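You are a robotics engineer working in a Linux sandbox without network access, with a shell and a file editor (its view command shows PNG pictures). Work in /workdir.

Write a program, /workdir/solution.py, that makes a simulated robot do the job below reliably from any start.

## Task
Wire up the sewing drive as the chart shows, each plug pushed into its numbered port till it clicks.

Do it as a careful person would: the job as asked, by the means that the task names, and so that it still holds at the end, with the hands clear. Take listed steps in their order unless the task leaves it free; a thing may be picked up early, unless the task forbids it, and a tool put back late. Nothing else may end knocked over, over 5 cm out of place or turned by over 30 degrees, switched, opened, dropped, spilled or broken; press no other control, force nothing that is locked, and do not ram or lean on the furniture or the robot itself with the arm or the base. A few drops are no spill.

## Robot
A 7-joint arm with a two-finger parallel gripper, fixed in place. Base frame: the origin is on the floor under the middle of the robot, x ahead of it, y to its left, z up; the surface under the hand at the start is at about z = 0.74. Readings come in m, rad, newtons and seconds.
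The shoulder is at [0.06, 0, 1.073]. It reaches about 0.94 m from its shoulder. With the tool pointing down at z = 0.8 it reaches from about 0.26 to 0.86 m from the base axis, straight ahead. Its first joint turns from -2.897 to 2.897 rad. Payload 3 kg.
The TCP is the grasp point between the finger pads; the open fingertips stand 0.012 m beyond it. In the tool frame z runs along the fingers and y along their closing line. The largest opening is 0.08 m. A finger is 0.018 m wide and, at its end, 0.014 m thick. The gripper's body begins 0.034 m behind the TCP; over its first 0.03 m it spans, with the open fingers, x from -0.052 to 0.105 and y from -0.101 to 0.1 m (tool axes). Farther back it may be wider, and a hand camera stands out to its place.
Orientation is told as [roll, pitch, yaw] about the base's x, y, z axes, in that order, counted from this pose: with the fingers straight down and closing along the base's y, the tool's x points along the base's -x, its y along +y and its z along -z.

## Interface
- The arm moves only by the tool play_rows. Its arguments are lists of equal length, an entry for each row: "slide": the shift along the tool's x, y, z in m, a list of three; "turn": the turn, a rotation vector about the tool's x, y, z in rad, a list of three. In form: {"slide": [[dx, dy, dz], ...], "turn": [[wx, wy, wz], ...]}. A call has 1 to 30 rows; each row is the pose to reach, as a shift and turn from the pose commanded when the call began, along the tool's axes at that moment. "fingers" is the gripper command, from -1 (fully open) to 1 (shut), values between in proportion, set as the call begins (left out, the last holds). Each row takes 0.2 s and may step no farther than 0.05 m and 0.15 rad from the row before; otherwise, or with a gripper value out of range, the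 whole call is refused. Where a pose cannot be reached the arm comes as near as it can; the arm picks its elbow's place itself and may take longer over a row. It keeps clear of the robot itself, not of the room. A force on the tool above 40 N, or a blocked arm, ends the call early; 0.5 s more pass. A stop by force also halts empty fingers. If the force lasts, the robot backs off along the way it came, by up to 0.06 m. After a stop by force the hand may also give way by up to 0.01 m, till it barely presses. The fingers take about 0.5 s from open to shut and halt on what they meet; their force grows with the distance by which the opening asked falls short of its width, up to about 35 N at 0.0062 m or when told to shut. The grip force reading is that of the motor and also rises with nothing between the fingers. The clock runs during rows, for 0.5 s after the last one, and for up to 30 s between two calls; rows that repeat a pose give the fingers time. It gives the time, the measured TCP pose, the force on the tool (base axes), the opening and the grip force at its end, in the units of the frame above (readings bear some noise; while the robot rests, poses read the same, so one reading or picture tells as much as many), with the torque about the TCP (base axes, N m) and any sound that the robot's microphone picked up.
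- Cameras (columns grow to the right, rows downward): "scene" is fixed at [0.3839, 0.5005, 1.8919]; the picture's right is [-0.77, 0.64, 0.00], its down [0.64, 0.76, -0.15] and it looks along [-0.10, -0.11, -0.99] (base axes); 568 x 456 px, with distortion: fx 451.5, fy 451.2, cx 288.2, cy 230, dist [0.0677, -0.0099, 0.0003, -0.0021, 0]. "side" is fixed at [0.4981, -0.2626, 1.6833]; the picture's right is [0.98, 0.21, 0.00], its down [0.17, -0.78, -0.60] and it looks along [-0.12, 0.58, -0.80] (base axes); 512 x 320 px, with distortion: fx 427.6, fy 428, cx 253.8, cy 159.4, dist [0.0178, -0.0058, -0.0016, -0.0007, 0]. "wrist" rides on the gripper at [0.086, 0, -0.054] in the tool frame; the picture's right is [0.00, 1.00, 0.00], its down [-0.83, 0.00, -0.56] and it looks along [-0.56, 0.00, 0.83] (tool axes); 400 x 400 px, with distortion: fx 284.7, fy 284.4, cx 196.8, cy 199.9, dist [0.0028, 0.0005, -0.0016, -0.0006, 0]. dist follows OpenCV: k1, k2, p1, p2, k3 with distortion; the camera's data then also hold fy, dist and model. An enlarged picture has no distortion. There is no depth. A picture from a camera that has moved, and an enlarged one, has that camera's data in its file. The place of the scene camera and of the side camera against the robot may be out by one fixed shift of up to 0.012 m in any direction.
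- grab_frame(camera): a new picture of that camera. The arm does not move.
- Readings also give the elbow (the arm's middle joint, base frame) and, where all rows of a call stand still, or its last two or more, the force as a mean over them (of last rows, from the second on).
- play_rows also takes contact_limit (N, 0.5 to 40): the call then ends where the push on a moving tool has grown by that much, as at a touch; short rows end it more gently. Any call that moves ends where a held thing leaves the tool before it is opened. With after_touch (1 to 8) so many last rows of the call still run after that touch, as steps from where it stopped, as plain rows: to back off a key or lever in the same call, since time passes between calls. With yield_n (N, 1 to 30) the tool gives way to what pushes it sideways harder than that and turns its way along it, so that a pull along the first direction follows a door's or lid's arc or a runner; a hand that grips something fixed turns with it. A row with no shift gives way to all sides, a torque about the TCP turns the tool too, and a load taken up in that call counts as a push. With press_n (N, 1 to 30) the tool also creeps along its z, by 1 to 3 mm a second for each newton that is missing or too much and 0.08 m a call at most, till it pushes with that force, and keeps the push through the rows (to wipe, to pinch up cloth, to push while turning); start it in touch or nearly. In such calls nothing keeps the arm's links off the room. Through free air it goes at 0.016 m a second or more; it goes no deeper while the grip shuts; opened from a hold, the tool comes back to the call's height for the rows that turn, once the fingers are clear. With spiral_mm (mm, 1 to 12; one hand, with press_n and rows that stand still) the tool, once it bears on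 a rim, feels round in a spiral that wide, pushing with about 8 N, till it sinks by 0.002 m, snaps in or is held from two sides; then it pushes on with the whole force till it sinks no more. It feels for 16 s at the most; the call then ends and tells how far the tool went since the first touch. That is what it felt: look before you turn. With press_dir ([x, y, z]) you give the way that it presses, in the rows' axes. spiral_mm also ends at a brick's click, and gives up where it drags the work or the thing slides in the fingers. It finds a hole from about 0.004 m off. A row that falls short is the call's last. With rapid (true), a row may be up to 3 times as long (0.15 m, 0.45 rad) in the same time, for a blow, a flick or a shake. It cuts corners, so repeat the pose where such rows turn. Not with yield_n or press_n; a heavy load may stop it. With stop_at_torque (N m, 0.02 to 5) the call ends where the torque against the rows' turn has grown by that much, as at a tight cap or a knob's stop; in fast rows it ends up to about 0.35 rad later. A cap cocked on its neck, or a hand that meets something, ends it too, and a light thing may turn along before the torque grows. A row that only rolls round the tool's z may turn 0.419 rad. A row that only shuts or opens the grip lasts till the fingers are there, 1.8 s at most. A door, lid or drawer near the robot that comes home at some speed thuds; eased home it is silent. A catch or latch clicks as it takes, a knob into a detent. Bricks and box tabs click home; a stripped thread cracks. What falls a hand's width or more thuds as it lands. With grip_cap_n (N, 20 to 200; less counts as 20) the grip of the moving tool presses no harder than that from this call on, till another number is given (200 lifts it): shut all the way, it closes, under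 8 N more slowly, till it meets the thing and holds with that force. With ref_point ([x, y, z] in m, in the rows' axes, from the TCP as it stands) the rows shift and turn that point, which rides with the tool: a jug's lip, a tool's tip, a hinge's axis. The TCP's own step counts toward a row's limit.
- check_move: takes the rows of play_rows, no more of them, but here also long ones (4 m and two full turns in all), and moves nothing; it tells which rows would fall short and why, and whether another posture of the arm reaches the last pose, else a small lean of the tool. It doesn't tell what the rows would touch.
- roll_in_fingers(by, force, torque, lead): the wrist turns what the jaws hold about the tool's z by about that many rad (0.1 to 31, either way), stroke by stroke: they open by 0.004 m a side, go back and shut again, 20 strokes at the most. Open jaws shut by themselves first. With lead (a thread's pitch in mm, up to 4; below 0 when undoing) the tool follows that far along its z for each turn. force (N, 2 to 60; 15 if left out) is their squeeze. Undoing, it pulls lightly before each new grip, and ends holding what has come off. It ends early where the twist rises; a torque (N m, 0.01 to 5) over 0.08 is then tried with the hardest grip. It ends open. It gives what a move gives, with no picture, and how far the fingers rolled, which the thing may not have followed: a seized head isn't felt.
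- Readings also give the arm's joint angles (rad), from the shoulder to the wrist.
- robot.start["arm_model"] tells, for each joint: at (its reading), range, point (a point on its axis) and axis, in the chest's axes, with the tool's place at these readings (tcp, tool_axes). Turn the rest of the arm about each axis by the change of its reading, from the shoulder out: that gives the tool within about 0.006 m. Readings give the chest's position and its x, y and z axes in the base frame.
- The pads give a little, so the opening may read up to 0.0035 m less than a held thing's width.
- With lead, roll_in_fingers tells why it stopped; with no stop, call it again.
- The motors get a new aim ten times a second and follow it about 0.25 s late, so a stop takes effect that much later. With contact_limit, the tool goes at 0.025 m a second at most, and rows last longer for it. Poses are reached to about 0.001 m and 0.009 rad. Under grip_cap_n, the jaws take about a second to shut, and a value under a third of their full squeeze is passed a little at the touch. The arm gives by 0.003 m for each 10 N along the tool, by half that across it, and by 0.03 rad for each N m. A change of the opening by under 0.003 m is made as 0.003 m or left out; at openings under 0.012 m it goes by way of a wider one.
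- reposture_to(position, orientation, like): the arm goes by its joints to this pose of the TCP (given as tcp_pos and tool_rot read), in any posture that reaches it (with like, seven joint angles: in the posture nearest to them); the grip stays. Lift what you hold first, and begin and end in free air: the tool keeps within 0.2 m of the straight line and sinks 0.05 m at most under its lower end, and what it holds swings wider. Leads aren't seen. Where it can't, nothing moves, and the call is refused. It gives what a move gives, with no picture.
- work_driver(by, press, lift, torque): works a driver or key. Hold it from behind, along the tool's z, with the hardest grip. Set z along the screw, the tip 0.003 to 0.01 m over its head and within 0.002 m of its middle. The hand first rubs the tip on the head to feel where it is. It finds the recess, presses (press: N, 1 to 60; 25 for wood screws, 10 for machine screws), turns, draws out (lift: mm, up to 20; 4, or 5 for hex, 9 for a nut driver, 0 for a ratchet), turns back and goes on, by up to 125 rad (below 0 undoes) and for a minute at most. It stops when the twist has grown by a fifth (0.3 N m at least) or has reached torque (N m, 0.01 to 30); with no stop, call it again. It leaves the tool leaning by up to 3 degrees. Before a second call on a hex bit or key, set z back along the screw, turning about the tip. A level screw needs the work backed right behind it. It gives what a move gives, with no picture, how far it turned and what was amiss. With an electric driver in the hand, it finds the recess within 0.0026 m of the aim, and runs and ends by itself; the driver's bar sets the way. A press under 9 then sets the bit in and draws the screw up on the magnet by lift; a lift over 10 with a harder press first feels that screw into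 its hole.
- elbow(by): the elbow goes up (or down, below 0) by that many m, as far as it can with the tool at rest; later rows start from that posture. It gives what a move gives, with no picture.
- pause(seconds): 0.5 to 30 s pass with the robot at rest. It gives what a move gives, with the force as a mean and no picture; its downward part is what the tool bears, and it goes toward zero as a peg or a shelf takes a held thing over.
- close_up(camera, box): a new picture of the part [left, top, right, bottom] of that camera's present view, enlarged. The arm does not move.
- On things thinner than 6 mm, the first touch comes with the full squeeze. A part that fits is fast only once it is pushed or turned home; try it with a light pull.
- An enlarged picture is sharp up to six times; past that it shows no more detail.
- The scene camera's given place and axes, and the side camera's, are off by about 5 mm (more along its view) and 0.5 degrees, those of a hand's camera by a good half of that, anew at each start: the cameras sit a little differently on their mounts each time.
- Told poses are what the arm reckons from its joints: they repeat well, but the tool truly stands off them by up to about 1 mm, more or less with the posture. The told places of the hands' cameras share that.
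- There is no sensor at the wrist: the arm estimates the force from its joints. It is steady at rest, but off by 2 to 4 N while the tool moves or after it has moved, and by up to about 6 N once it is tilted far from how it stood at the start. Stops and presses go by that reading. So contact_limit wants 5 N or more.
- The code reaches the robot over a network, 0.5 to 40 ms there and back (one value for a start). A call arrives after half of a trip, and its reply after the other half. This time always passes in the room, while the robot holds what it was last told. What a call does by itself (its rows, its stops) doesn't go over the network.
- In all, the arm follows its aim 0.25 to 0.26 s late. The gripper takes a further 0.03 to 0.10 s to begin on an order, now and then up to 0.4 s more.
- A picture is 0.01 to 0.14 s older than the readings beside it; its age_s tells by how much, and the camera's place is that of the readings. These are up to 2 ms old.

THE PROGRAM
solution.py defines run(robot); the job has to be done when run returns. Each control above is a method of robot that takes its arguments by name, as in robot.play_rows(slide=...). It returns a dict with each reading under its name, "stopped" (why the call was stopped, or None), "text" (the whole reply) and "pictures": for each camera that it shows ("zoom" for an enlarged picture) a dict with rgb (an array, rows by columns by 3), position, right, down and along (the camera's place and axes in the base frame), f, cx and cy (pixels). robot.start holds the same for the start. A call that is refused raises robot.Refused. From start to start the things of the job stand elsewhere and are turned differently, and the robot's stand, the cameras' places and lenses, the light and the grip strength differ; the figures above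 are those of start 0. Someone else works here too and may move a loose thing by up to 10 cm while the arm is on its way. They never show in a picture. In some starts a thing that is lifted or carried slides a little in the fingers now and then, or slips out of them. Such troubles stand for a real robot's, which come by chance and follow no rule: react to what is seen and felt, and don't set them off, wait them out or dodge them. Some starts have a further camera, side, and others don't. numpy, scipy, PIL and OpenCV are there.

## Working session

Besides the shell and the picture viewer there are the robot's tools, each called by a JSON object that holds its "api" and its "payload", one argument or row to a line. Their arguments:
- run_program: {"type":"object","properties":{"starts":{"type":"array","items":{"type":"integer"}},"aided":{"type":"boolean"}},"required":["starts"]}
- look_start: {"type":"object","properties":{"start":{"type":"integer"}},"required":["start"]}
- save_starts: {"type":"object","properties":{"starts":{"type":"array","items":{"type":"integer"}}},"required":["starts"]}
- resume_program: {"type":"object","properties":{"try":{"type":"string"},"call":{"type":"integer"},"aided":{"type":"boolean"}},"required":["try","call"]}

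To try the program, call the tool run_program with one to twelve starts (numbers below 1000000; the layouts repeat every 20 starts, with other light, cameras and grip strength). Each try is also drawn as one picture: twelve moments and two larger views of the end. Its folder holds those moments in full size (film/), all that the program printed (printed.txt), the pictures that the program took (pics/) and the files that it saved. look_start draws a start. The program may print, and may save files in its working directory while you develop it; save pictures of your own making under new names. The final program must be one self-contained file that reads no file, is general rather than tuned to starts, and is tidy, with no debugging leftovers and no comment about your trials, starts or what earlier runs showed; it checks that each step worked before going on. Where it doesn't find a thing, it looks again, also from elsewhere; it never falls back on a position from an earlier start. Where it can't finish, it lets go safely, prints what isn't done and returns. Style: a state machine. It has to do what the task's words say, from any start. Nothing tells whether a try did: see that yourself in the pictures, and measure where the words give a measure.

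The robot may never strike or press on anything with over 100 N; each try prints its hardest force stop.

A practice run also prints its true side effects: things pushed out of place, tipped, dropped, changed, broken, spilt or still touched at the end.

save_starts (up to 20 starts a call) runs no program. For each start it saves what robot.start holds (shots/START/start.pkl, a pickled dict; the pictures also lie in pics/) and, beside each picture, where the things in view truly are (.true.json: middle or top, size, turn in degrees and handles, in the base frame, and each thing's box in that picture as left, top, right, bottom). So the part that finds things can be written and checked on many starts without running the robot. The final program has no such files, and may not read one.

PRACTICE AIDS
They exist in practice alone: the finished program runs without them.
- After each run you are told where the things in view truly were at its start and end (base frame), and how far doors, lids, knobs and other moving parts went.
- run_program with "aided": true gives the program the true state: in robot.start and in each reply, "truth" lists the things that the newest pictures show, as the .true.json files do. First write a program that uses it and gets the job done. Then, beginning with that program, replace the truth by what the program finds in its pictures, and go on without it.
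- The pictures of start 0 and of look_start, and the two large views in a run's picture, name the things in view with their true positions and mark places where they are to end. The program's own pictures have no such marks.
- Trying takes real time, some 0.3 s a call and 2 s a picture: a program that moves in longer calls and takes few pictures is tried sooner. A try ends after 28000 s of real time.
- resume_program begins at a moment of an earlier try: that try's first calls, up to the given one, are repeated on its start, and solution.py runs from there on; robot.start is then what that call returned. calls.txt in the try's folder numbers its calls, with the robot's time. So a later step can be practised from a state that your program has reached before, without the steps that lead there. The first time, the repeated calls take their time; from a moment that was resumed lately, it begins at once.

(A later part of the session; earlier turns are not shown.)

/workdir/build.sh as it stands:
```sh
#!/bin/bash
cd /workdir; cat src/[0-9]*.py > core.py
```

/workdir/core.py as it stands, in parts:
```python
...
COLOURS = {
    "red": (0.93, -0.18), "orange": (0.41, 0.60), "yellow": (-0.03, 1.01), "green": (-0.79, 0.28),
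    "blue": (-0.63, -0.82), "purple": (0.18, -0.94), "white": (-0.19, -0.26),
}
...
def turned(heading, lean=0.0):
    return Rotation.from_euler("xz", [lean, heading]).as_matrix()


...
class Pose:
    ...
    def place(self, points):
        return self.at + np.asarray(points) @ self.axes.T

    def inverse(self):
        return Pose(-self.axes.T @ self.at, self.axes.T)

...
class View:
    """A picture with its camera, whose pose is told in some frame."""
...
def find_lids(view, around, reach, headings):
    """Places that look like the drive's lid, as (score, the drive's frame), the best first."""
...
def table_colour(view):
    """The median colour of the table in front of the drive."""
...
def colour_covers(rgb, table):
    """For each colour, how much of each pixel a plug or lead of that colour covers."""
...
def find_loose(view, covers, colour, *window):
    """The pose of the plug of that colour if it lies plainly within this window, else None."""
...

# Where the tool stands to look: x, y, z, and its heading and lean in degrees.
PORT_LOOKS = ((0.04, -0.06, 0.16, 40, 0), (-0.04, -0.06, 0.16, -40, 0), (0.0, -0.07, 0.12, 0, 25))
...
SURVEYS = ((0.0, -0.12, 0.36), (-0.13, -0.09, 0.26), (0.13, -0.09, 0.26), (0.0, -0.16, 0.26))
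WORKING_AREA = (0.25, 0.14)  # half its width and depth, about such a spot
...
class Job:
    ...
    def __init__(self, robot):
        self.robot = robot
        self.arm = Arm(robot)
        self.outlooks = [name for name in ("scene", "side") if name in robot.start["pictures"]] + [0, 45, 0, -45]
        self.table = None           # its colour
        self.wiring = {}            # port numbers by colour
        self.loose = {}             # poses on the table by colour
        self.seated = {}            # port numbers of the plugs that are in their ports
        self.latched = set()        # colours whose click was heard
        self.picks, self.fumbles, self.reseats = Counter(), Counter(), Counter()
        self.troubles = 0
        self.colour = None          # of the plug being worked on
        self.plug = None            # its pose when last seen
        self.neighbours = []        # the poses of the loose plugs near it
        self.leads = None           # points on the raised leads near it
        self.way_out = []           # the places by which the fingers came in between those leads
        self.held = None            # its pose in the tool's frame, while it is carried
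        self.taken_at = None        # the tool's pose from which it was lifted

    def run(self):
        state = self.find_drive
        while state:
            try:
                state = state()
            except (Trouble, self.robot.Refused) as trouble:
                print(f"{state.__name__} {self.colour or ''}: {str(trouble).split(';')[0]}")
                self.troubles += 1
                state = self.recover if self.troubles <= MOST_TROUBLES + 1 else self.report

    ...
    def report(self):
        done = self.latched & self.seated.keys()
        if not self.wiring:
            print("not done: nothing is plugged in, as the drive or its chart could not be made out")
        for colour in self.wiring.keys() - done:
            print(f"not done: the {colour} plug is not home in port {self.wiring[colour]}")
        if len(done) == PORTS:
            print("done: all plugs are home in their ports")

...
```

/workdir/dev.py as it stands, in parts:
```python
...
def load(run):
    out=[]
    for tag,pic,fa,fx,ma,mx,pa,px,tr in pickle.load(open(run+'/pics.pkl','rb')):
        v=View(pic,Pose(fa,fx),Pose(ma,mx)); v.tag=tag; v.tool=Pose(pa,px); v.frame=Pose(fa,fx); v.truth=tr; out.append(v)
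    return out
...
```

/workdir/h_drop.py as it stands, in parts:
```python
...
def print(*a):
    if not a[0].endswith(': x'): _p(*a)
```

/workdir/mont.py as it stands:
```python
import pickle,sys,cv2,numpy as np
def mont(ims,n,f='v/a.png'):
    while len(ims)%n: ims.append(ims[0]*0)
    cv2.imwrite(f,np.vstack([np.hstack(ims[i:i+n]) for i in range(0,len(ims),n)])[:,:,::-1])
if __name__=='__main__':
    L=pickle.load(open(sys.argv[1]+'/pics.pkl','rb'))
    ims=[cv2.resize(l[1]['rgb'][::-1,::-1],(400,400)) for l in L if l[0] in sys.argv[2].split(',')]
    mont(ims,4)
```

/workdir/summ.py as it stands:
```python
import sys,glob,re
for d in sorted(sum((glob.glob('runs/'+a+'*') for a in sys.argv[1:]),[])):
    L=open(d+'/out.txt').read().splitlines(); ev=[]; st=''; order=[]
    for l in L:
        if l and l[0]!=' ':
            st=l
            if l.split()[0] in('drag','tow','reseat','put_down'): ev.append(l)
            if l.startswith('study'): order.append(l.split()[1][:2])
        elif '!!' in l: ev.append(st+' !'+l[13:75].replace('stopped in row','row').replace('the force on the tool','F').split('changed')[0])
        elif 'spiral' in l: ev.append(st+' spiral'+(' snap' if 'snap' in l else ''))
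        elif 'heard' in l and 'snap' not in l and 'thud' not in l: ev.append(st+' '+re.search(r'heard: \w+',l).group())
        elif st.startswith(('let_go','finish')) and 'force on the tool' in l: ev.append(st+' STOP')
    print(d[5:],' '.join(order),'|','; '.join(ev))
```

{"api": "run_program", "payload": {
  "starts": [0,6,10,3],
  "aided": true
}}

```text
start 0: the program ran to its end; ended at 22 s after 14 calls; force stops 0; side effects: none; picture: runs/025_start0/film.png
truly, at the start (base frame, m): red lead middle [0.208, 0.522, 0.744]; red plug middle [0.265, 0.504, 0.748], turned -52.0 degrees; yellow lead middle [0.2, 0.504, 0.744]; yellow plug middle [0.328, 0.488, 0.748], turned -52.0 degrees; green lead middle [0.168, 0.49, 0.743]; green plug middle [0.348, 0.445, 0.748], turned -42.0 degrees; white lead middle [0.137, 0.481, 0.743]; white plug middle [0.378, 0.388, 0.748], turned -53.0 degrees; blue lead middle [0.503, 0.232, 0.744]; blue plug middle [0.484, 0.3, 0.748], turned -46.0 degrees; orange lead middle [0.509, 0.182, 0.743]; orange plug middle [0.469, 0.336, 0.748], turned -46.0 degrees; purple lead middle [0.508, 0.142, 0.743]; purple plug middle [0.445, 0.366, 0.748], turned -38.0 degrees; wiring chart middle [0.592, 0.592, 0.873], turned -44.0 degrees
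truly, at the end (base frame, m): red lead middle [0.208, 0.522, 0.744]; red plug middle [0.265, 0.504, 0.748], turned -52.0 degrees; yellow lead middle [0.2, 0.504, 0.744]; yellow plug middle [0.328, 0.488, 0.748], turned -52.0 degrees; green lead middle [0.168, 0.49, 0.743]; green plug middle [0.348, 0.445, 0.748], turned -42.0 degrees; white lead middle [0.137, 0.481, 0.743]; white plug middle [0.378, 0.388, 0.748], turned -53.0 degrees; blue lead middle [0.503, 0.232, 0.744]; blue plug middle [0.484, 0.3, 0.748], turned -46.0 degrees; orange lead middle [0.509, 0.182, 0.743]; orange plug middle [0.469, 0.336, 0.748], turned -46.0 degrees; purple lead middle [0.508, 0.142, 0.743]; purple plug middle [0.445, 0.366, 0.748], turned -38.0 degrees; wiring chart middle [0.592, 0.592, 0.873], turned -44.0 degrees
frame [0.4466 0.4465 0.7392] -44.91 left [45, 0, -45]
not done: the green plug is not home in port 2
not done: the red plug is not home in port 1
not done: the white plug is not home in port 5
not done: the orange plug is not home in port 6
not done: the purple plug is not home in port 3
not done: the blue plug is not home in port 7
not done: the yellow plug is not home in port 4

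start 6: the program ran to its end; ended at 43 s after 20 calls; force stops 0; side effects: none; picture: runs/025_start6/film.png
truly, at the start (base frame, m): red lead middle [0.365, 0.427, 0.744]; red plug middle [0.425, 0.391, 0.748], turned -48.0 degrees; yellow lead middle [0.357, 0.418, 0.744]; yellow plug middle [0.488, 0.393, 0.748], turned -40.0 degrees; green lead middle [0.323, 0.423, 0.743]; green plug middle [0.526, 0.365, 0.748], turned -40.0 degrees; white lead middle [0.272, 0.403, 0.743]; white plug middle [0.498, 0.296, 0.748], turned -42.0 degrees; blue lead middle [0.639, 0.151, 0.744]; blue plug middle [0.598, 0.209, 0.748], turned -40.0 degrees; orange lead middle [0.644, 0.122, 0.743]; orange plug middle [0.605, 0.285, 0.748], turned -43.0 degrees; purple lead middle [0.645, 0.094, 0.743]; purple plug middle [0.557, 0.338, 0.748], turned -46.0 degrees
truly, at the end (base frame, m): red lead middle [0.365, 0.427, 0.744]; red plug middle [0.425, 0.391, 0.748], turned -48.0 degrees; yellow lead middle [0.357, 0.418, 0.744]; yellow plug middle [0.488, 0.393, 0.748], turned -40.0 degrees; green lead middle [0.323, 0.423, 0.743]; green plug middle [0.526, 0.365, 0.748], turned -40.0 degrees; white lead middle [0.272, 0.403, 0.743]; white plug middle [0.498, 0.296, 0.748], turned -42.0 degrees; blue lead middle [0.639, 0.151, 0.744]; blue plug middle [0.598, 0.209, 0.748], turned -40.0 degrees; orange lead middle [0.644, 0.122, 0.743]; orange plug middle [0.605, 0.285, 0.748], turned -43.0 degrees; purple lead middle [0.645, 0.094, 0.743]; purple plug middle [0.557, 0.338, 0.748], turned -46.0 degrees; wiring chart middle [0.749, 0.506, 0.873], turned -45.0 degrees
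find_drive : the drive is not in view
find_drive : the drive is not in view
find_drive : the drive is not in view
frame [0.5883 0.3758 0.7391] -44.88 left []
not done: the purple plug is not home in port 3
not done: the green plug is not home in port 2
not done: the yellow plug is not home in port 4
not done: the red plug is not home in port 1
not done: the orange plug is not home in port 6
not done: the white plug is not home in port 5
not done: the blue plug is not home in port 7

start 10: the program ran to its end; ended at 21 s after 14 calls; force stops 0; side effects: none; picture: runs/025_start10/film.png
truly, at the start (base frame, m): red lead middle [0.58, 0.245, 0.744]; red plug middle [0.635, 0.201, 0.748], turned -83.0 degrees; yellow lead middle [0.554, 0.243, 0.744]; yellow plug middle [0.633, 0.128, 0.748], turned -88.0 degrees; green lead middle [0.499, 0.28, 0.743]; green plug middle [0.559, 0.109, 0.748], turned -96.0 degrees; white lead middle [0.49, 0.294, 0.743]; white plug middle [0.623, 0.077, 0.748], turned -92.0 degrees; blue lead middle [0.554, -0.16, 0.744]; blue plug middle [0.559, -0.111, 0.748], turned -97.0 degrees; orange lead middle [0.519, -0.185, 0.743]; orange plug middle [0.571, -0.057, 0.748], turned -96.0 degrees; purple lead middle [0.506, -0.209, 0.743]; purple plug middle [0.616, -0.018, 0.748], turned -91.0 degrees
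truly, at the end (base frame, m): red lead middle [0.58, 0.245, 0.744]; red plug middle [0.635, 0.201, 0.748], turned -83.0 degrees; yellow lead middle [0.554, 0.243, 0.744]; yellow plug middle [0.633, 0.128, 0.748], turned -88.0 degrees; green lead middle [0.499, 0.28, 0.743]; green plug middle [0.559, 0.109, 0.748], turned -96.0 degrees; white lead middle [0.49, 0.294, 0.743]; white plug middle [0.623, 0.077, 0.748], turned -92.0 degrees; blue lead middle [0.554, -0.16, 0.744]; blue plug middle [0.559, -0.111, 0.748], turned -97.0 degrees; orange lead middle [0.519, -0.185, 0.743]; orange plug middle [0.571, -0.057, 0.748], turned -96.0 degrees; purple lead middle [0.506, -0.209, 0.743]; purple plug middle [0.616, -0.018, 0.748], turned -91.0 degrees; wiring chart middle [0.889, 0.046, 0.873], turned -90.0 degrees
frame [0.6816 0.0498 0.7398] -90.22 left [45, 0, -45]
not done: the white plug is not home in port 5
not done: the green plug is not home in port 2
not done: the purple plug is not home in port 3
not done: the yellow plug is not home in port 4
not done: the orange plug is not home in port 6
not done: the red plug is not home in port 1
not done: the blue plug is not home in port 7

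start 3: the program ran to its end; ended at 21 s after 14 calls; force stops 0; side effects: none; picture: runs/025_start3/film.png
truly, at the start (base frame, m): red lead middle [0.314, 0.543, 0.744]; red plug middle [0.361, 0.503, 0.748], turned -53.0 degrees; yellow lead middle [0.312, 0.524, 0.744]; yellow plug middle [0.436, 0.488, 0.748], turned -39.0 degrees; green lead middle [0.282, 0.527, 0.743]; green plug middle [0.487, 0.464, 0.748], turned -48.0 degrees; white lead middle [0.238, 0.508, 0.743]; white plug middle [0.475, 0.387, 0.748], turned -47.0 degrees; blue lead middle [0.608, 0.257, 0.744]; blue plug middle [0.581, 0.314, 0.748], turned -47.0 degrees; orange lead middle [0.604, 0.201, 0.743]; orange plug middle [0.546, 0.332, 0.748], turned -46.0 degrees; purple lead middle [0.611, 0.177, 0.743]; purple plug middle [0.548, 0.41, 0.748], turned -40.0 degrees
truly, at the end (base frame, m): red lead middle [0.314, 0.543, 0.744]; red plug middle [0.361, 0.503, 0.748], turned -53.0 degrees; yellow lead middle [0.312, 0.524, 0.744]; yellow plug middle [0.436, 0.488, 0.748], turned -39.0 degrees; green lead middle [0.282, 0.527, 0.743]; green plug middle [0.487, 0.464, 0.748], turned -48.0 degrees; white lead middle [0.238, 0.508, 0.743]; white plug middle [0.475, 0.387, 0.748], turned -47.0 degrees; blue lead middle [0.608, 0.257, 0.744]; blue plug middle [0.581, 0.314, 0.748], turned -47.0 degrees; orange lead middle [0.604, 0.201, 0.743]; orange plug middle [0.546, 0.332, 0.748], turned -46.0 degrees; purple lead middle [0.611, 0.177, 0.743]; purple plug middle [0.548, 0.41, 0.748], turned -40.0 degrees; wiring chart middle [0.701, 0.63, 0.873], turned -45.0 degrees
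frame [0.5518 0.4829 0.7392] -44.8 left [45, 0, -45]
not done: the yellow plug is not home in port 4
not done: the blue plug is not home in port 7
not done: the orange plug is not home in port 6
not done: the green plug is not home in port 2
not done: the purple plug is not home in port 3
not done: the white plug is not home in port 5
not done: the red plug is not home in port 1
```

```bash
cd /workdir && cat show.py; python - <<'EOF'
import pickle,numpy as np,cv2
import core
from core import *
ims=[]
for r in ['025_start6','025_start10','025_start0']:
    P=pickle.load(open('runs/%s/pics.pkl'%r,'rb'))
    for p in P:
        if p[0].startswith('find_drive'):
            s=find_lids(View(p[1]),(0,0),1.0,np.radians(np.arange(0,360,5)))[0]
            print(r,round(s[0],2),s[1].at.round(3),np.degrees(s[1].heading))
            ims.append(p[1]['rgb'])
ims=ims[:6]
im=np.vstack([np.hstack(ims[:3]),np.hstack(ims[3:6])])
cv2.imwrite('v/fall.png',im[...,::-1])
EOF
```

```text
import pickle,sys,cv2,numpy as np
from mont import mont
ims=[]
for arg in sys.argv[1:]:
    run,tags=arg.split('=')
    L=pickle.load(open('runs/'+run+'/pics.pkl','rb'))
    for t in tags.split(','):
        for i,l in enumerate(L):
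            if (t.isdigit() and int(t)==i) or (not t.isdigit() and l[0].startswith(t)):
                im=np.ascontiguousarray(cv2.resize(l[1]['rgb'][::-1,::-1],(400,400),interpolation=cv2.INTER_AREA)); cv2.putText(im,f'{i} {l[0]}',(4,392),0,.5,(255,255,255),1); ims.append(im)
mont(ims,min(4,len(ims)))
025_start6 0.41 [0.674 0.751 0.74 ] 40.0
025_start6 0.4 [-0.185  0.317  0.74 ] 19.999999999999996
025_start6 0.38 [0.676 0.749 0.74 ] 40.0
025_start6 0.8 [0.584 0.368 0.74 ] -45.000000000000014
025_start10 0.86 [0.676 0.048 0.74 ] -90.00000000000001
025_start0 0.85 [0.444 0.444 0.74 ] -45.000000000000014
```

View /workdir/v/fall.png

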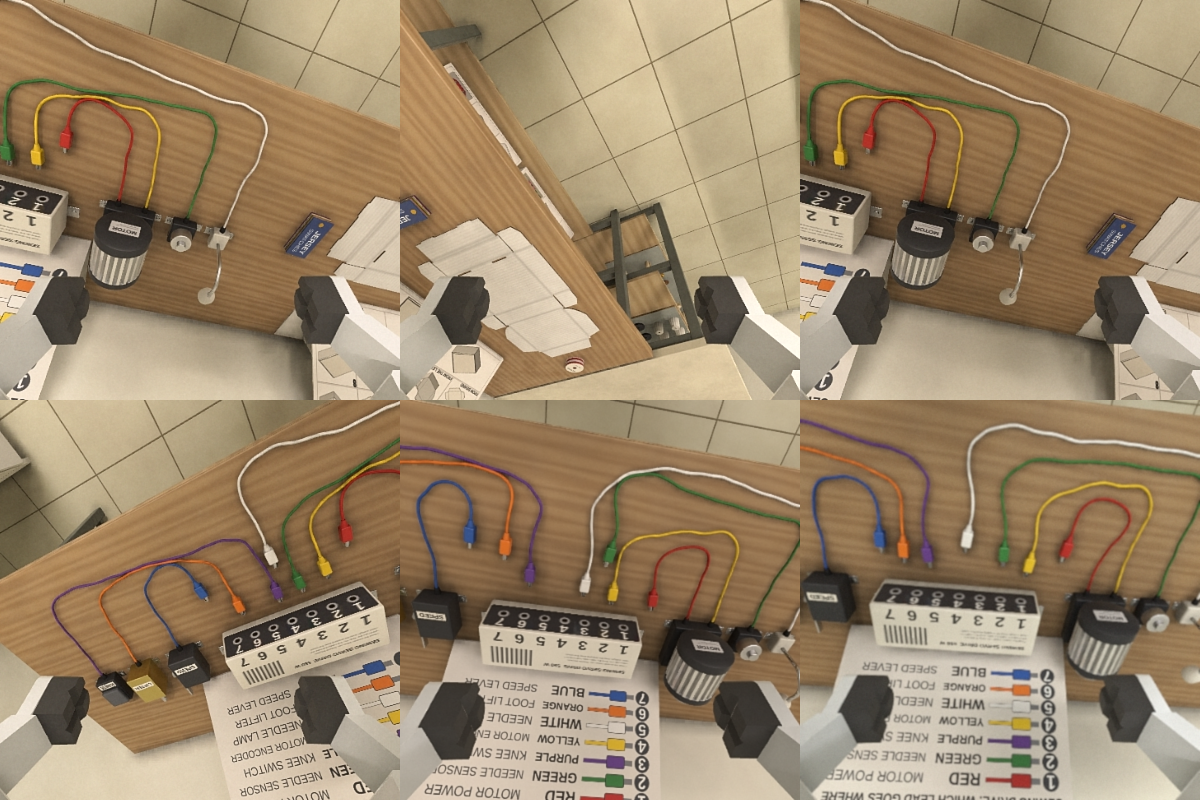

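```bash
cd /workdir && head -30 runs/024_start111/calls.txt | cut -c1-160; ls runs/024_start111/pics | head -12; cat runs/024_start111/pics/$(ls runs/024_start111/pics | grep wrist.json | head -2 | tail -1)
```

```text
1 6.8 s play_rows
2 8.0 s play_rows
3 8.0 s grab_frame
4 10.0 s play_rows
5 10.0 s grab_frame
6 13.2 s play_rows
7 13.2 s grab_frame
8 15.4 s play_rows
9 15.4 s grab_frame
10 17.4 s play_rows
11 17.4 s grab_frame
12 19.7 s play_rows
13 19.8 s grab_frame
14 22.0 s play_rows
15 22.0 s grab_frame
16 24.7 s play_rows
17 26.8 s play_rows
18 28.2 s play_rows
19 28.9 s play_rows
20 30.0 s play_rows
21 31.3 s play_rows
22 33.5 s play_rows
23 34.8 s play_rows
24 34.8 s grab_frame
25 34.8 s close_up
26 36.4 s play_rows
27 37.1 s play_rows
28 37.9 s play_rows
29 43.2 s play_rows
30 44.1 s play_rows
000_scene.json
000_scene.png
000_side.json
000_side.png
000_wrist.json
000_wrist.png
004_wrist.json
004_wrist.png
006_wrist.json
006_wrist.png
009_wrist.json
009_wrist.png
{"position": [0.3047, 0.3256, 1.0236], "right": [-0.7042, 0.71, -0.0028], "down": [0.5868, 0.5843, 0.5607], "along": [0.3997, 0.3933, -0.8281], "f": 284.7, "cx": 196.8, "cy": 199.9, "fy": 284.4, "dist": [0.0028, 0.0005, -0.0016, -0.0006, 0], "model": "radial", "age_s": 0.048}
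```

```bash
cd /workdir && cat > t_moved.py <<'EOF'
import sys,glob,json,numpy as np,cv2
from core import *
def load(p):
    d=json.load(open(p)); d['rgb']=cv2.imread(p[:-5]+'.png')[...,::-1].copy()
    for k in('position','right','down','along'): d[k]=np.array(d[k])
    return d
for run in sorted(sum((glob.glob('runs/'+a+'*') for a in sys.argv[1:]),[])):
    pics=[load(p) for p in sorted(glob.glob(run+'/pics/*_wrist.json'))]
    # the survey pose is the most repeated camera place
    P=np.array([p['position'] for p in pics]); n=(np.linalg.norm(P[:,None]-P,axis=2)<0.002).sum(1); k=n.argmax()
    S=[p for p in pics if np.linalg.norm(p['position']-P[k])<0.002]
    r=S[0]['right']; h=np.arctan2(-r[1],-r[0]); ax=turned(h)
    frame=Pose(S[0]['position']-ax@np.array(SURVEYS[0]),ax)
    table=table_colour(View(S[0],frame)); last={}; ev=[]
    for i,p in enumerate(S):
        v=View(p,frame); cov=colour_covers(v.rgb,table)
        for c in COLOURS:
            q=find_loose(v,cov,c,v.camera.at,*WORKING_AREA)
            if q is not None:
                if c in last and np.linalg.norm(q.at-last[c])>0.006: ev.append('%s@%d %s'%(c,i,np.round((q.at-last[c])[:2]*1e3)))
                last[c]=q.at
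    print(run[5:],len(S),'; '.join(ev),flush=True)
EOF
time python t_moved.py 023 024
```

```text
023_start100 8 
023_start101 8 
023_start102 8 
023_start103 8 
023_start104 9 
023_start105 8 blue@6 [-21.  56.]
023_start106 8 
023_start107 8 
023_start108 8 
023_start109 8 
024_start110 8 
024_start111 9 
024_start112 8 
024_start113 8 
024_start114 9 
024_start115 12 purple@3 [-22.  22.]
024_start116 8 
024_start117 9 purple@2 [-1.  6.]
024_start118 7 
024_start119 8 
real	1m33.092s
user	1m30.876s
sys	0m2.704s
```

```bash
cd /workdir && python - <<'EOF'
def sub(path, old, new):
    s=open(path).read()
    assert s.count(old)==1,(path,old,s.count(old))
    open(path,'w').write(s.replace(old,new))
sub('src/80_job.py','''        self.outlooks = [name for name in ("scene", "side") if name in robot.start["pictures"]] + [0, 45, 0, -45]
''','''        self.outlooks = [*(name for name in ("scene", "side") if name in robot.start["pictures"]), *SEARCH_TURNS]
''')
sub('src/80_job.py','''# Where the tool stands to look:''','''# How far, in degrees, the arm swings from where it began to search for the drive.
SEARCH_TURNS = (0, 25, 50, 0, -25, -50)
# Where the tool stands to look:''')
sub('src/80_job.py','''                print(f"{state.__name__} {self.colour or ''}: {str(trouble).split(';')[0]}")
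''','''                print(f"{state.__name__} ({self.colour or 'no plug yet'}): {str(trouble).split(';')[0]}")
''')
sub('src/80_job.py','''        for colour in self.wiring.keys() - done:
            print(f"not done: the {colour} plug is not home in port {self.wiring[colour]}")
''','''        for colour, number in self.wiring.items():
            if colour not in done:
                print(f"not done: the {colour} plug is not home in port {number}")
''')
EOF
./build.sh; awk 'length>120' core.py; cat core.py devlog.py > solution.py
```

```text
(no output)
```

{"api": "run_program", "payload": {
  "starts": [111],
  "aided": true
}}

```text
start 111: the program ran to its end; ended at 239 s after 155 calls; force stops 0; side effects: none; picture: runs/026_start111/film.png
truly, at the start (base frame, m): red lead middle [0.216, 0.501, 0.744]; red plug middle [0.266, 0.466, 0.748], turned -44.0 degrees; yellow lead middle [0.19, 0.484, 0.744]; yellow plug middle [0.299, 0.432, 0.748], turned -47.0 degrees; green lead middle [0.16, 0.483, 0.743]; green plug middle [0.336, 0.414, 0.748], turned -50.0 degrees; white lead middle [0.136, 0.478, 0.743]; white plug middle [0.379, 0.375, 0.748], turned -50.0 degrees; blue lead middle [0.498, 0.231, 0.744]; blue plug middle [0.47, 0.297, 0.748], turned -44.0 degrees; orange lead middle [0.502, 0.175, 0.743]; orange plug middle [0.444, 0.323, 0.748], turned -39.0 degrees; purple lead middle [0.499, 0.138, 0.743]; purple plug middle [0.409, 0.356, 0.748], turned -48.0 degrees
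truly, at the end (base frame, m): red lead middle [0.27, 0.504, 0.756]; red plug middle [0.364, 0.512, 0.78], turned -44.0 degrees; yellow lead middle [0.281, 0.473, 0.755]; yellow plug middle [0.438, 0.438, 0.781], turned -45.0 degrees; green lead middle [0.202, 0.494, 0.749]; green plug middle [0.388, 0.487, 0.78], turned -45.0 degrees; white lead middle [0.193, 0.48, 0.747]; white plug middle [0.462, 0.413, 0.781], turned -46.0 degrees; blue lead middle [0.504, 0.27, 0.756]; blue plug middle [0.512, 0.364, 0.78], turned -45.0 degrees; orange lead middle [0.506, 0.22, 0.75]; orange plug middle [0.488, 0.389, 0.78], turned -45.0 degrees; purple lead middle [0.489, 0.212, 0.749]; purple plug middle [0.413, 0.463, 0.78], turned -45.0 degrees; wiring chart middle [0.585, 0.611, 0.873], turned -45.0 degrees
done: all plugs are home in their ports
```

```bash
cd /workdir && python summ.py 026; tail -42 runs/026_start111/out.txt | cut -c1-150
```

```text
026_start111 gr pu wh ye re or bl | 
survey orange
   #126 t198 [  0.  -57.9 279.6] F [ 1.1 -0.6  0. ] w79.6  fingers
   #127 pic 29 true (69.3 -11.4 40.5 h0.0)
study blue
   #128 t200 [121.6 -28.3 139.5] F [ 0.5 -1.2 -0.7] w79.6  fingers
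   #129 pic 30 true (121.7 -89.1 8.5 h1.0)
   plug (121.7 -88.8 8.0 h1.5) 
grasp blue
   #130 t203 [122.1 -92.1  64.7] F [-0.2  1.1 -1.1] w0.0  fingers
   #131 t205 [122.3 -91.3  33.2] F [-0.2  1.3 -0.2] w0.0  contact_limit
   #132 t206 [122.2 -91.4  33.2] F [-0.3  1.3 -0.3] w22.1  fingers
   #133 t207 [121.2 -91.5  32. ] F [ 0.6  0.8 -0.5] w22.1 
   #134 t208 [122.1 -92.4  33.3] F [ 0.1  0.7 -1.6] w22.1 
   #135 t209 [121.7 -91.3  17.9] F [ 0.1  0.6 -0.4] w22.1  contact_limit
   #136 t210 [121.7 -91.3  17.8] F [ 0.2  0.4 -1.3] w15.3  fingers
   #137 t212 [ 123.  -118.1   21.2] F [ 0.8  2.3 -1.5] w15.3 
carry blue
   #138 t218 [104.5 -41.8  84.8] F [ 0.5 -0.8 -1.8] w15.3  contact_limit
   #139 t220 [104.6 -35.9  60.6] F [ 0.6 -0.3 -1.6] w15.3 
aim blue
   #140 pic 31 true (104.7 -34.0 51.5 h0.0)
   #141 pic 32 true (104.7 -34.0 51.5 h0.0)
   #142 t221 [104.8 -32.   48.8] F [ 0.8 -0.3 -1.3] w15.3 
   #143 t222 [103.4 -31.9  48.7] F [ 0.1 -0.6 -1.4] w15.3 
   #144 t223 [104.5 -30.9  48.7] F [-0.5 -0.6 -1.9] w15.3 
   plug (105.4 -29.3 39.8 h0.4) tool lean 13.1
insert blue
   #145 t228 [104.4 -14.5  49.4] F [  0.9 -14.2   1.9] w15.3 heard: snap  contact_limit
let_go blue
   #146 t229 [104.4 -14.5  49.3] F [ 0.9 -8.3  0.1] w15.3 
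   #147 t231 [104.4 -14.5  49.4] F [ 0.9 -1.6 -1.2] w21.1  fingers
   #148 t232 [103.9 -13.1 115.4] F [ 0.1  1.1 -2.3] w21.1 
survey blue
   #149 t234 [ -0.6 -57.3 279.7] F [ 1.3 -1.4 -0.7] w79.6  fingers
   #150 pic 33 true (103.9 -12.1 40.5 h0.0)
inspect blue
   #151 t236 [-49.4   1.4 139.8] F [-0.2 -0.6  0.7] w79.6  fingers
   #152 pic 34 true (103.9 -12.1 40.5 h0.0)
   #153 t238 [ 50.1   2.8 139.7] F [ 0.7 -0.6 -1.2] w79.6  fingers
   #154 pic 35 true (103.9 -12.1 40.5 h0.0)
finish blue
   #155 t239 [ -0.4 -58.1 280.2] F [ 0.6 -0.1 -0.6] w79.6  fingers
```

```bash
cd /workdir && python - <<'EOF'
import glob,json,numpy as np,cv2
from core import *
from mont import mont
run='runs/024_start111'
fs=sorted(glob.glob(run+'/pics/*_wrist.json')+glob.glob(run+'/pics/*_zoom.json'))
fr=Pose(np.array([0.4466,0.4465,0.74]),turned(np.radians(-45)))
for f in fs[6:]:
    d=json.load(open(f)); print(f[-14:-5],np.round(fr.inverse().place(d['position'])*1e3),end=' | ')
ims=[]
for f in fs[-8:]:
    im=np.ascontiguousarray(cv2.resize(cv2.imread(f[:-5]+'.png')[::-1,::-1,::-1],(400,400))); cv2.putText(im,f[-14:-5],(4,392),0,.5,(255,255,255),1); ims.append(im)
mont(ims,4)
EOF
echo; tail -32 runs/024_start111/calls.txt | tr '\n' ';'
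```

```text
016_wrist [   0. -120.  359.] | 018_wrist [ -55. -102.  218.] | 029_wrist [ -68. -132.   94.] | /030_zoom [ -68. -132.   95.] | 041_wrist [   1. -121.  358.] | 043_wrist [ 39. -92. 218.] | 053_wrist [ -34. -132.   95.] | /054_zoom [ -34. -132.   95.] | 063_wrist [   0. -122.  358.] | 065_wrist [   3. -100.  218.] | 078_wrist [  35. -132.   95.] | /079_zoom [  35. -132.   95.] | 089_wrist [   2. -121.  359.] | 091_wrist [ -95. -114.  218.] | 103_wrist [   1. -132.   95.] | /104_zoom [   1. -132.   95.] | 113_wrist [   0. -120.  359.] | 116_wrist [-50. -61. 218.] | 118_wrist [ 51. -61. 219.] | 130_wrist [   1. -121.  359.] | 133_wrist [-141. -115.  218.] | 144_wrist [-105. -131.   95.] | /145_zoom [-104. -131.   95.] | 153_wrist [   1. -120.  359.] | 155_wrist [ 87. -91. 218.] | 166_wrist [  70. -132.   95.] | /167_zoom [  70. -132.   95.] | 175_wrist [  -0. -120.  358.] | 177_wrist [123. -90. 218.] | 187_wrist [ 105. -132.   95.] | /188_zoom [ 105. -132.   95.] | 197_wrist [   2. -121.  359.] | 199_wrist [-49. -61. 218.] | 201_wrist [ 51. -61. 219.] | 
142 215.2 s play_rows;143 220.8 s play_rows;144 221.7 s play_rows;145 223.4 s play_rows;146 225.2 s play_rows;147 227.1 s play_rows;148 227.1 s grab_frame;149 229.2 s play_rows;150 229.2 s grab_frame;151 231.7 s play_rows;152 233.8 s play_rows;153 235.2 s play_rows;154 236.3 s play_rows;155 237.6 s play_rows;156 239.1 s play_rows;157 245.8 s play_rows;158 247.1 s play_rows;159 247.1 s grab_frame;160 247.2 s close_up;161 248.8 s play_rows;162 249.5 s play_rows;163 254.9 s play_rows;164 255.8 s play_rows;165 257.4 s play_rows;166 259.1 s play_rows;167 261.0 s play_rows;168 261.0 s grab_frame;169 262.8 s play_rows;170 262.8 s grab_frame;171 264.2 s play_rows;172 264.2 s grab_frame;173 266.0 s play_rows;
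```

View /workdir/v/a.png

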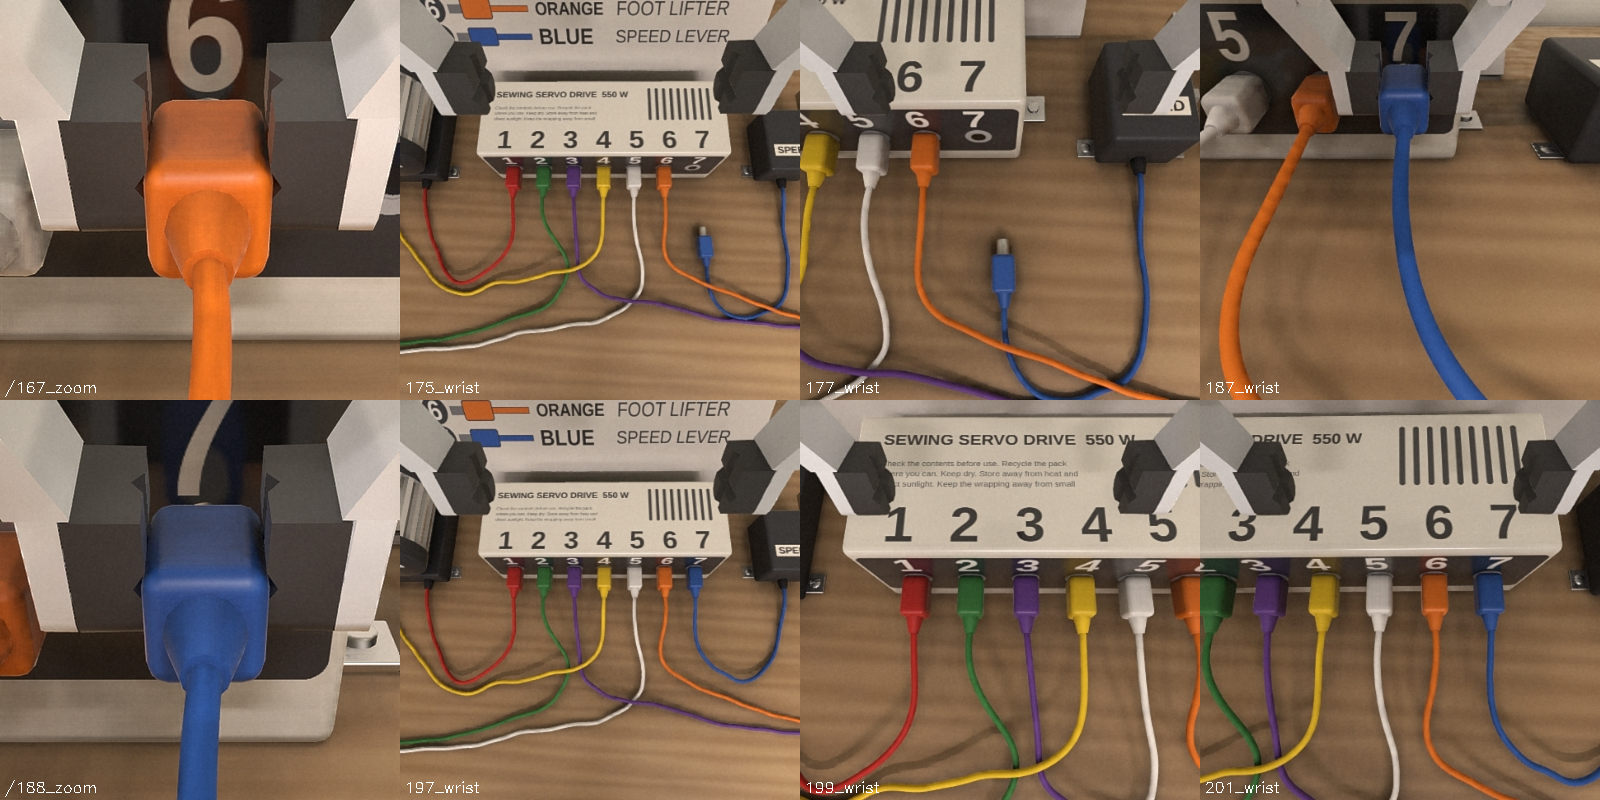

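```bash
cd /workdir && python - <<'EOF'
import glob,json,numpy as np,cv2
from mont import mont
run='runs/024_start111'
ims=[]
for f in ['104_zoom','116_wrist','118_wrist','130_wrist']:
    im=np.ascontiguousarray(cv2.resize(cv2.imread(run+'/pics/'+f+'.png')[::-1,::-1,::-1],(400,400))); cv2.putText(im,f,(4,392),0,.5,(255,255,255),1); ims.append(im)
mont(ims,4)
EOF
sed -n 78,116p runs/024_start111/calls.txt | tr '\n' ';'; grep -A8 "^aim yellow" runs/026_start111/out.txt | cut -c1-140
```

```text
78 119.1 s play_rows;79 119.8 s play_rows;80 120.5 s play_rows;81 121.7 s play_rows;82 123.0 s play_rows;83 131.4 s play_rows;84 132.7 s play_rows;85 132.7 s grab_frame;86 132.8 s close_up;87 134.4 s play_rows;88 137.1 s play_rows;89 140.2 s play_rows;90 141.2 s play_rows;91 142.5 s play_rows;92 144.2 s play_rows;93 145.9 s play_rows;94 146.0 s grab_frame;95 148.0 s play_rows;96 148.0 s grab_frame;97 149.6 s play_rows;98 149.6 s grab_frame;99 151.8 s play_rows;100 152.5 s play_rows;101 153.2 s play_rows;102 155.3 s play_rows;103 156.7 s play_rows;104 158.8 s play_rows;105 159.7 s play_rows;106 161.1 s play_rows;107 162.8 s play_rows;108 164.5 s play_rows;109 164.6 s grab_frame;110 166.7 s play_rows;111 166.7 s grab_frame;112 169.2 s play_rows;113 171.3 s play_rows;114 172.7 s play_rows;115 173.4 s play_rows;116 174.1 s play_rows;aim yellow
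   #80 pic 19 true (-0.7 -33.3 52.5 h0.0)
   #81 pic 20 true (-0.7 -33.3 52.5 h0.0)
   #82 t130 [ -0.6 -32.1  50.6] F [ 0.7  0.1 -1. ] w15.0 
   plug (0.0 -29.8 40.4 h-0.1) tool lean 8.0
insert yellow
   #83 t135 [ -0.7 -14.7  51.5] F [  1.2 -15.3   5.5] w15.0 heard: snap  contact_limit
let_go yellow
   #84 t136 [ -0.7 -14.7  51.5] F [ 0.7 -8.5  1.5] w15.0 
```

View /workdir/v/a.png

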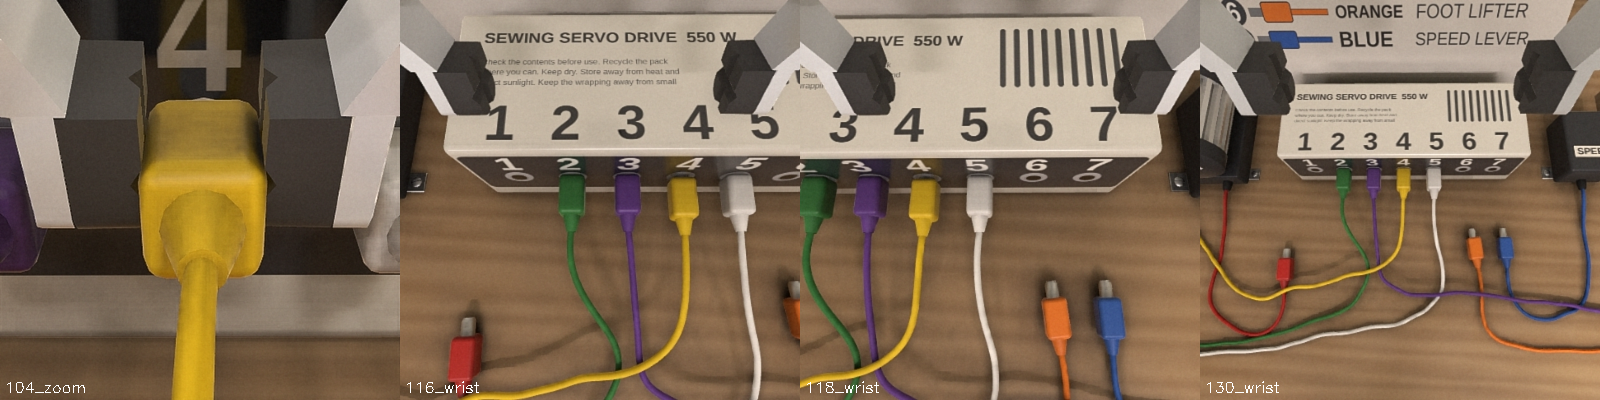

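```bash
cd /workdir && ./build.sh && cp core.py solution.py && cp core.py final_v2.py && diff final_v1.py solution.py; grep -n "open(\|truth\|pickle\|import os" solution.py
```

```text
733a734,735
> # How far, in degrees, the arm swings from where it began to search for the drive.
> SEARCH_TURNS = (0, 25, 50, 0, -25, -50)
763c765
<         self.outlooks = [name for name in ("scene", "side") if name in robot.start["pictures"]] + [0, 45, 0, -45]
---
>         self.outlooks = [*(name for name in ("scene", "side") if name in robot.start["pictures"]), *SEARCH_TURNS]
785c787
<                 print(f"{state.__name__} {self.colour or ''}: {str(trouble).split(';')[0]}")
---
>                 print(f"{state.__name__} ({self.colour or 'no plug yet'}): {str(trouble).split(';')[0]}")
1018,1019c1020,1022
<         for colour in self.wiring.keys() - done:
<             print(f"not done: the {colour} plug is not home in port {self.wiring[colour]}")
---
>         for colour, number in self.wiring.items():
>             if colour not in done:
>                 print(f"not done: the {colour} plug is not home in port {number}")
```

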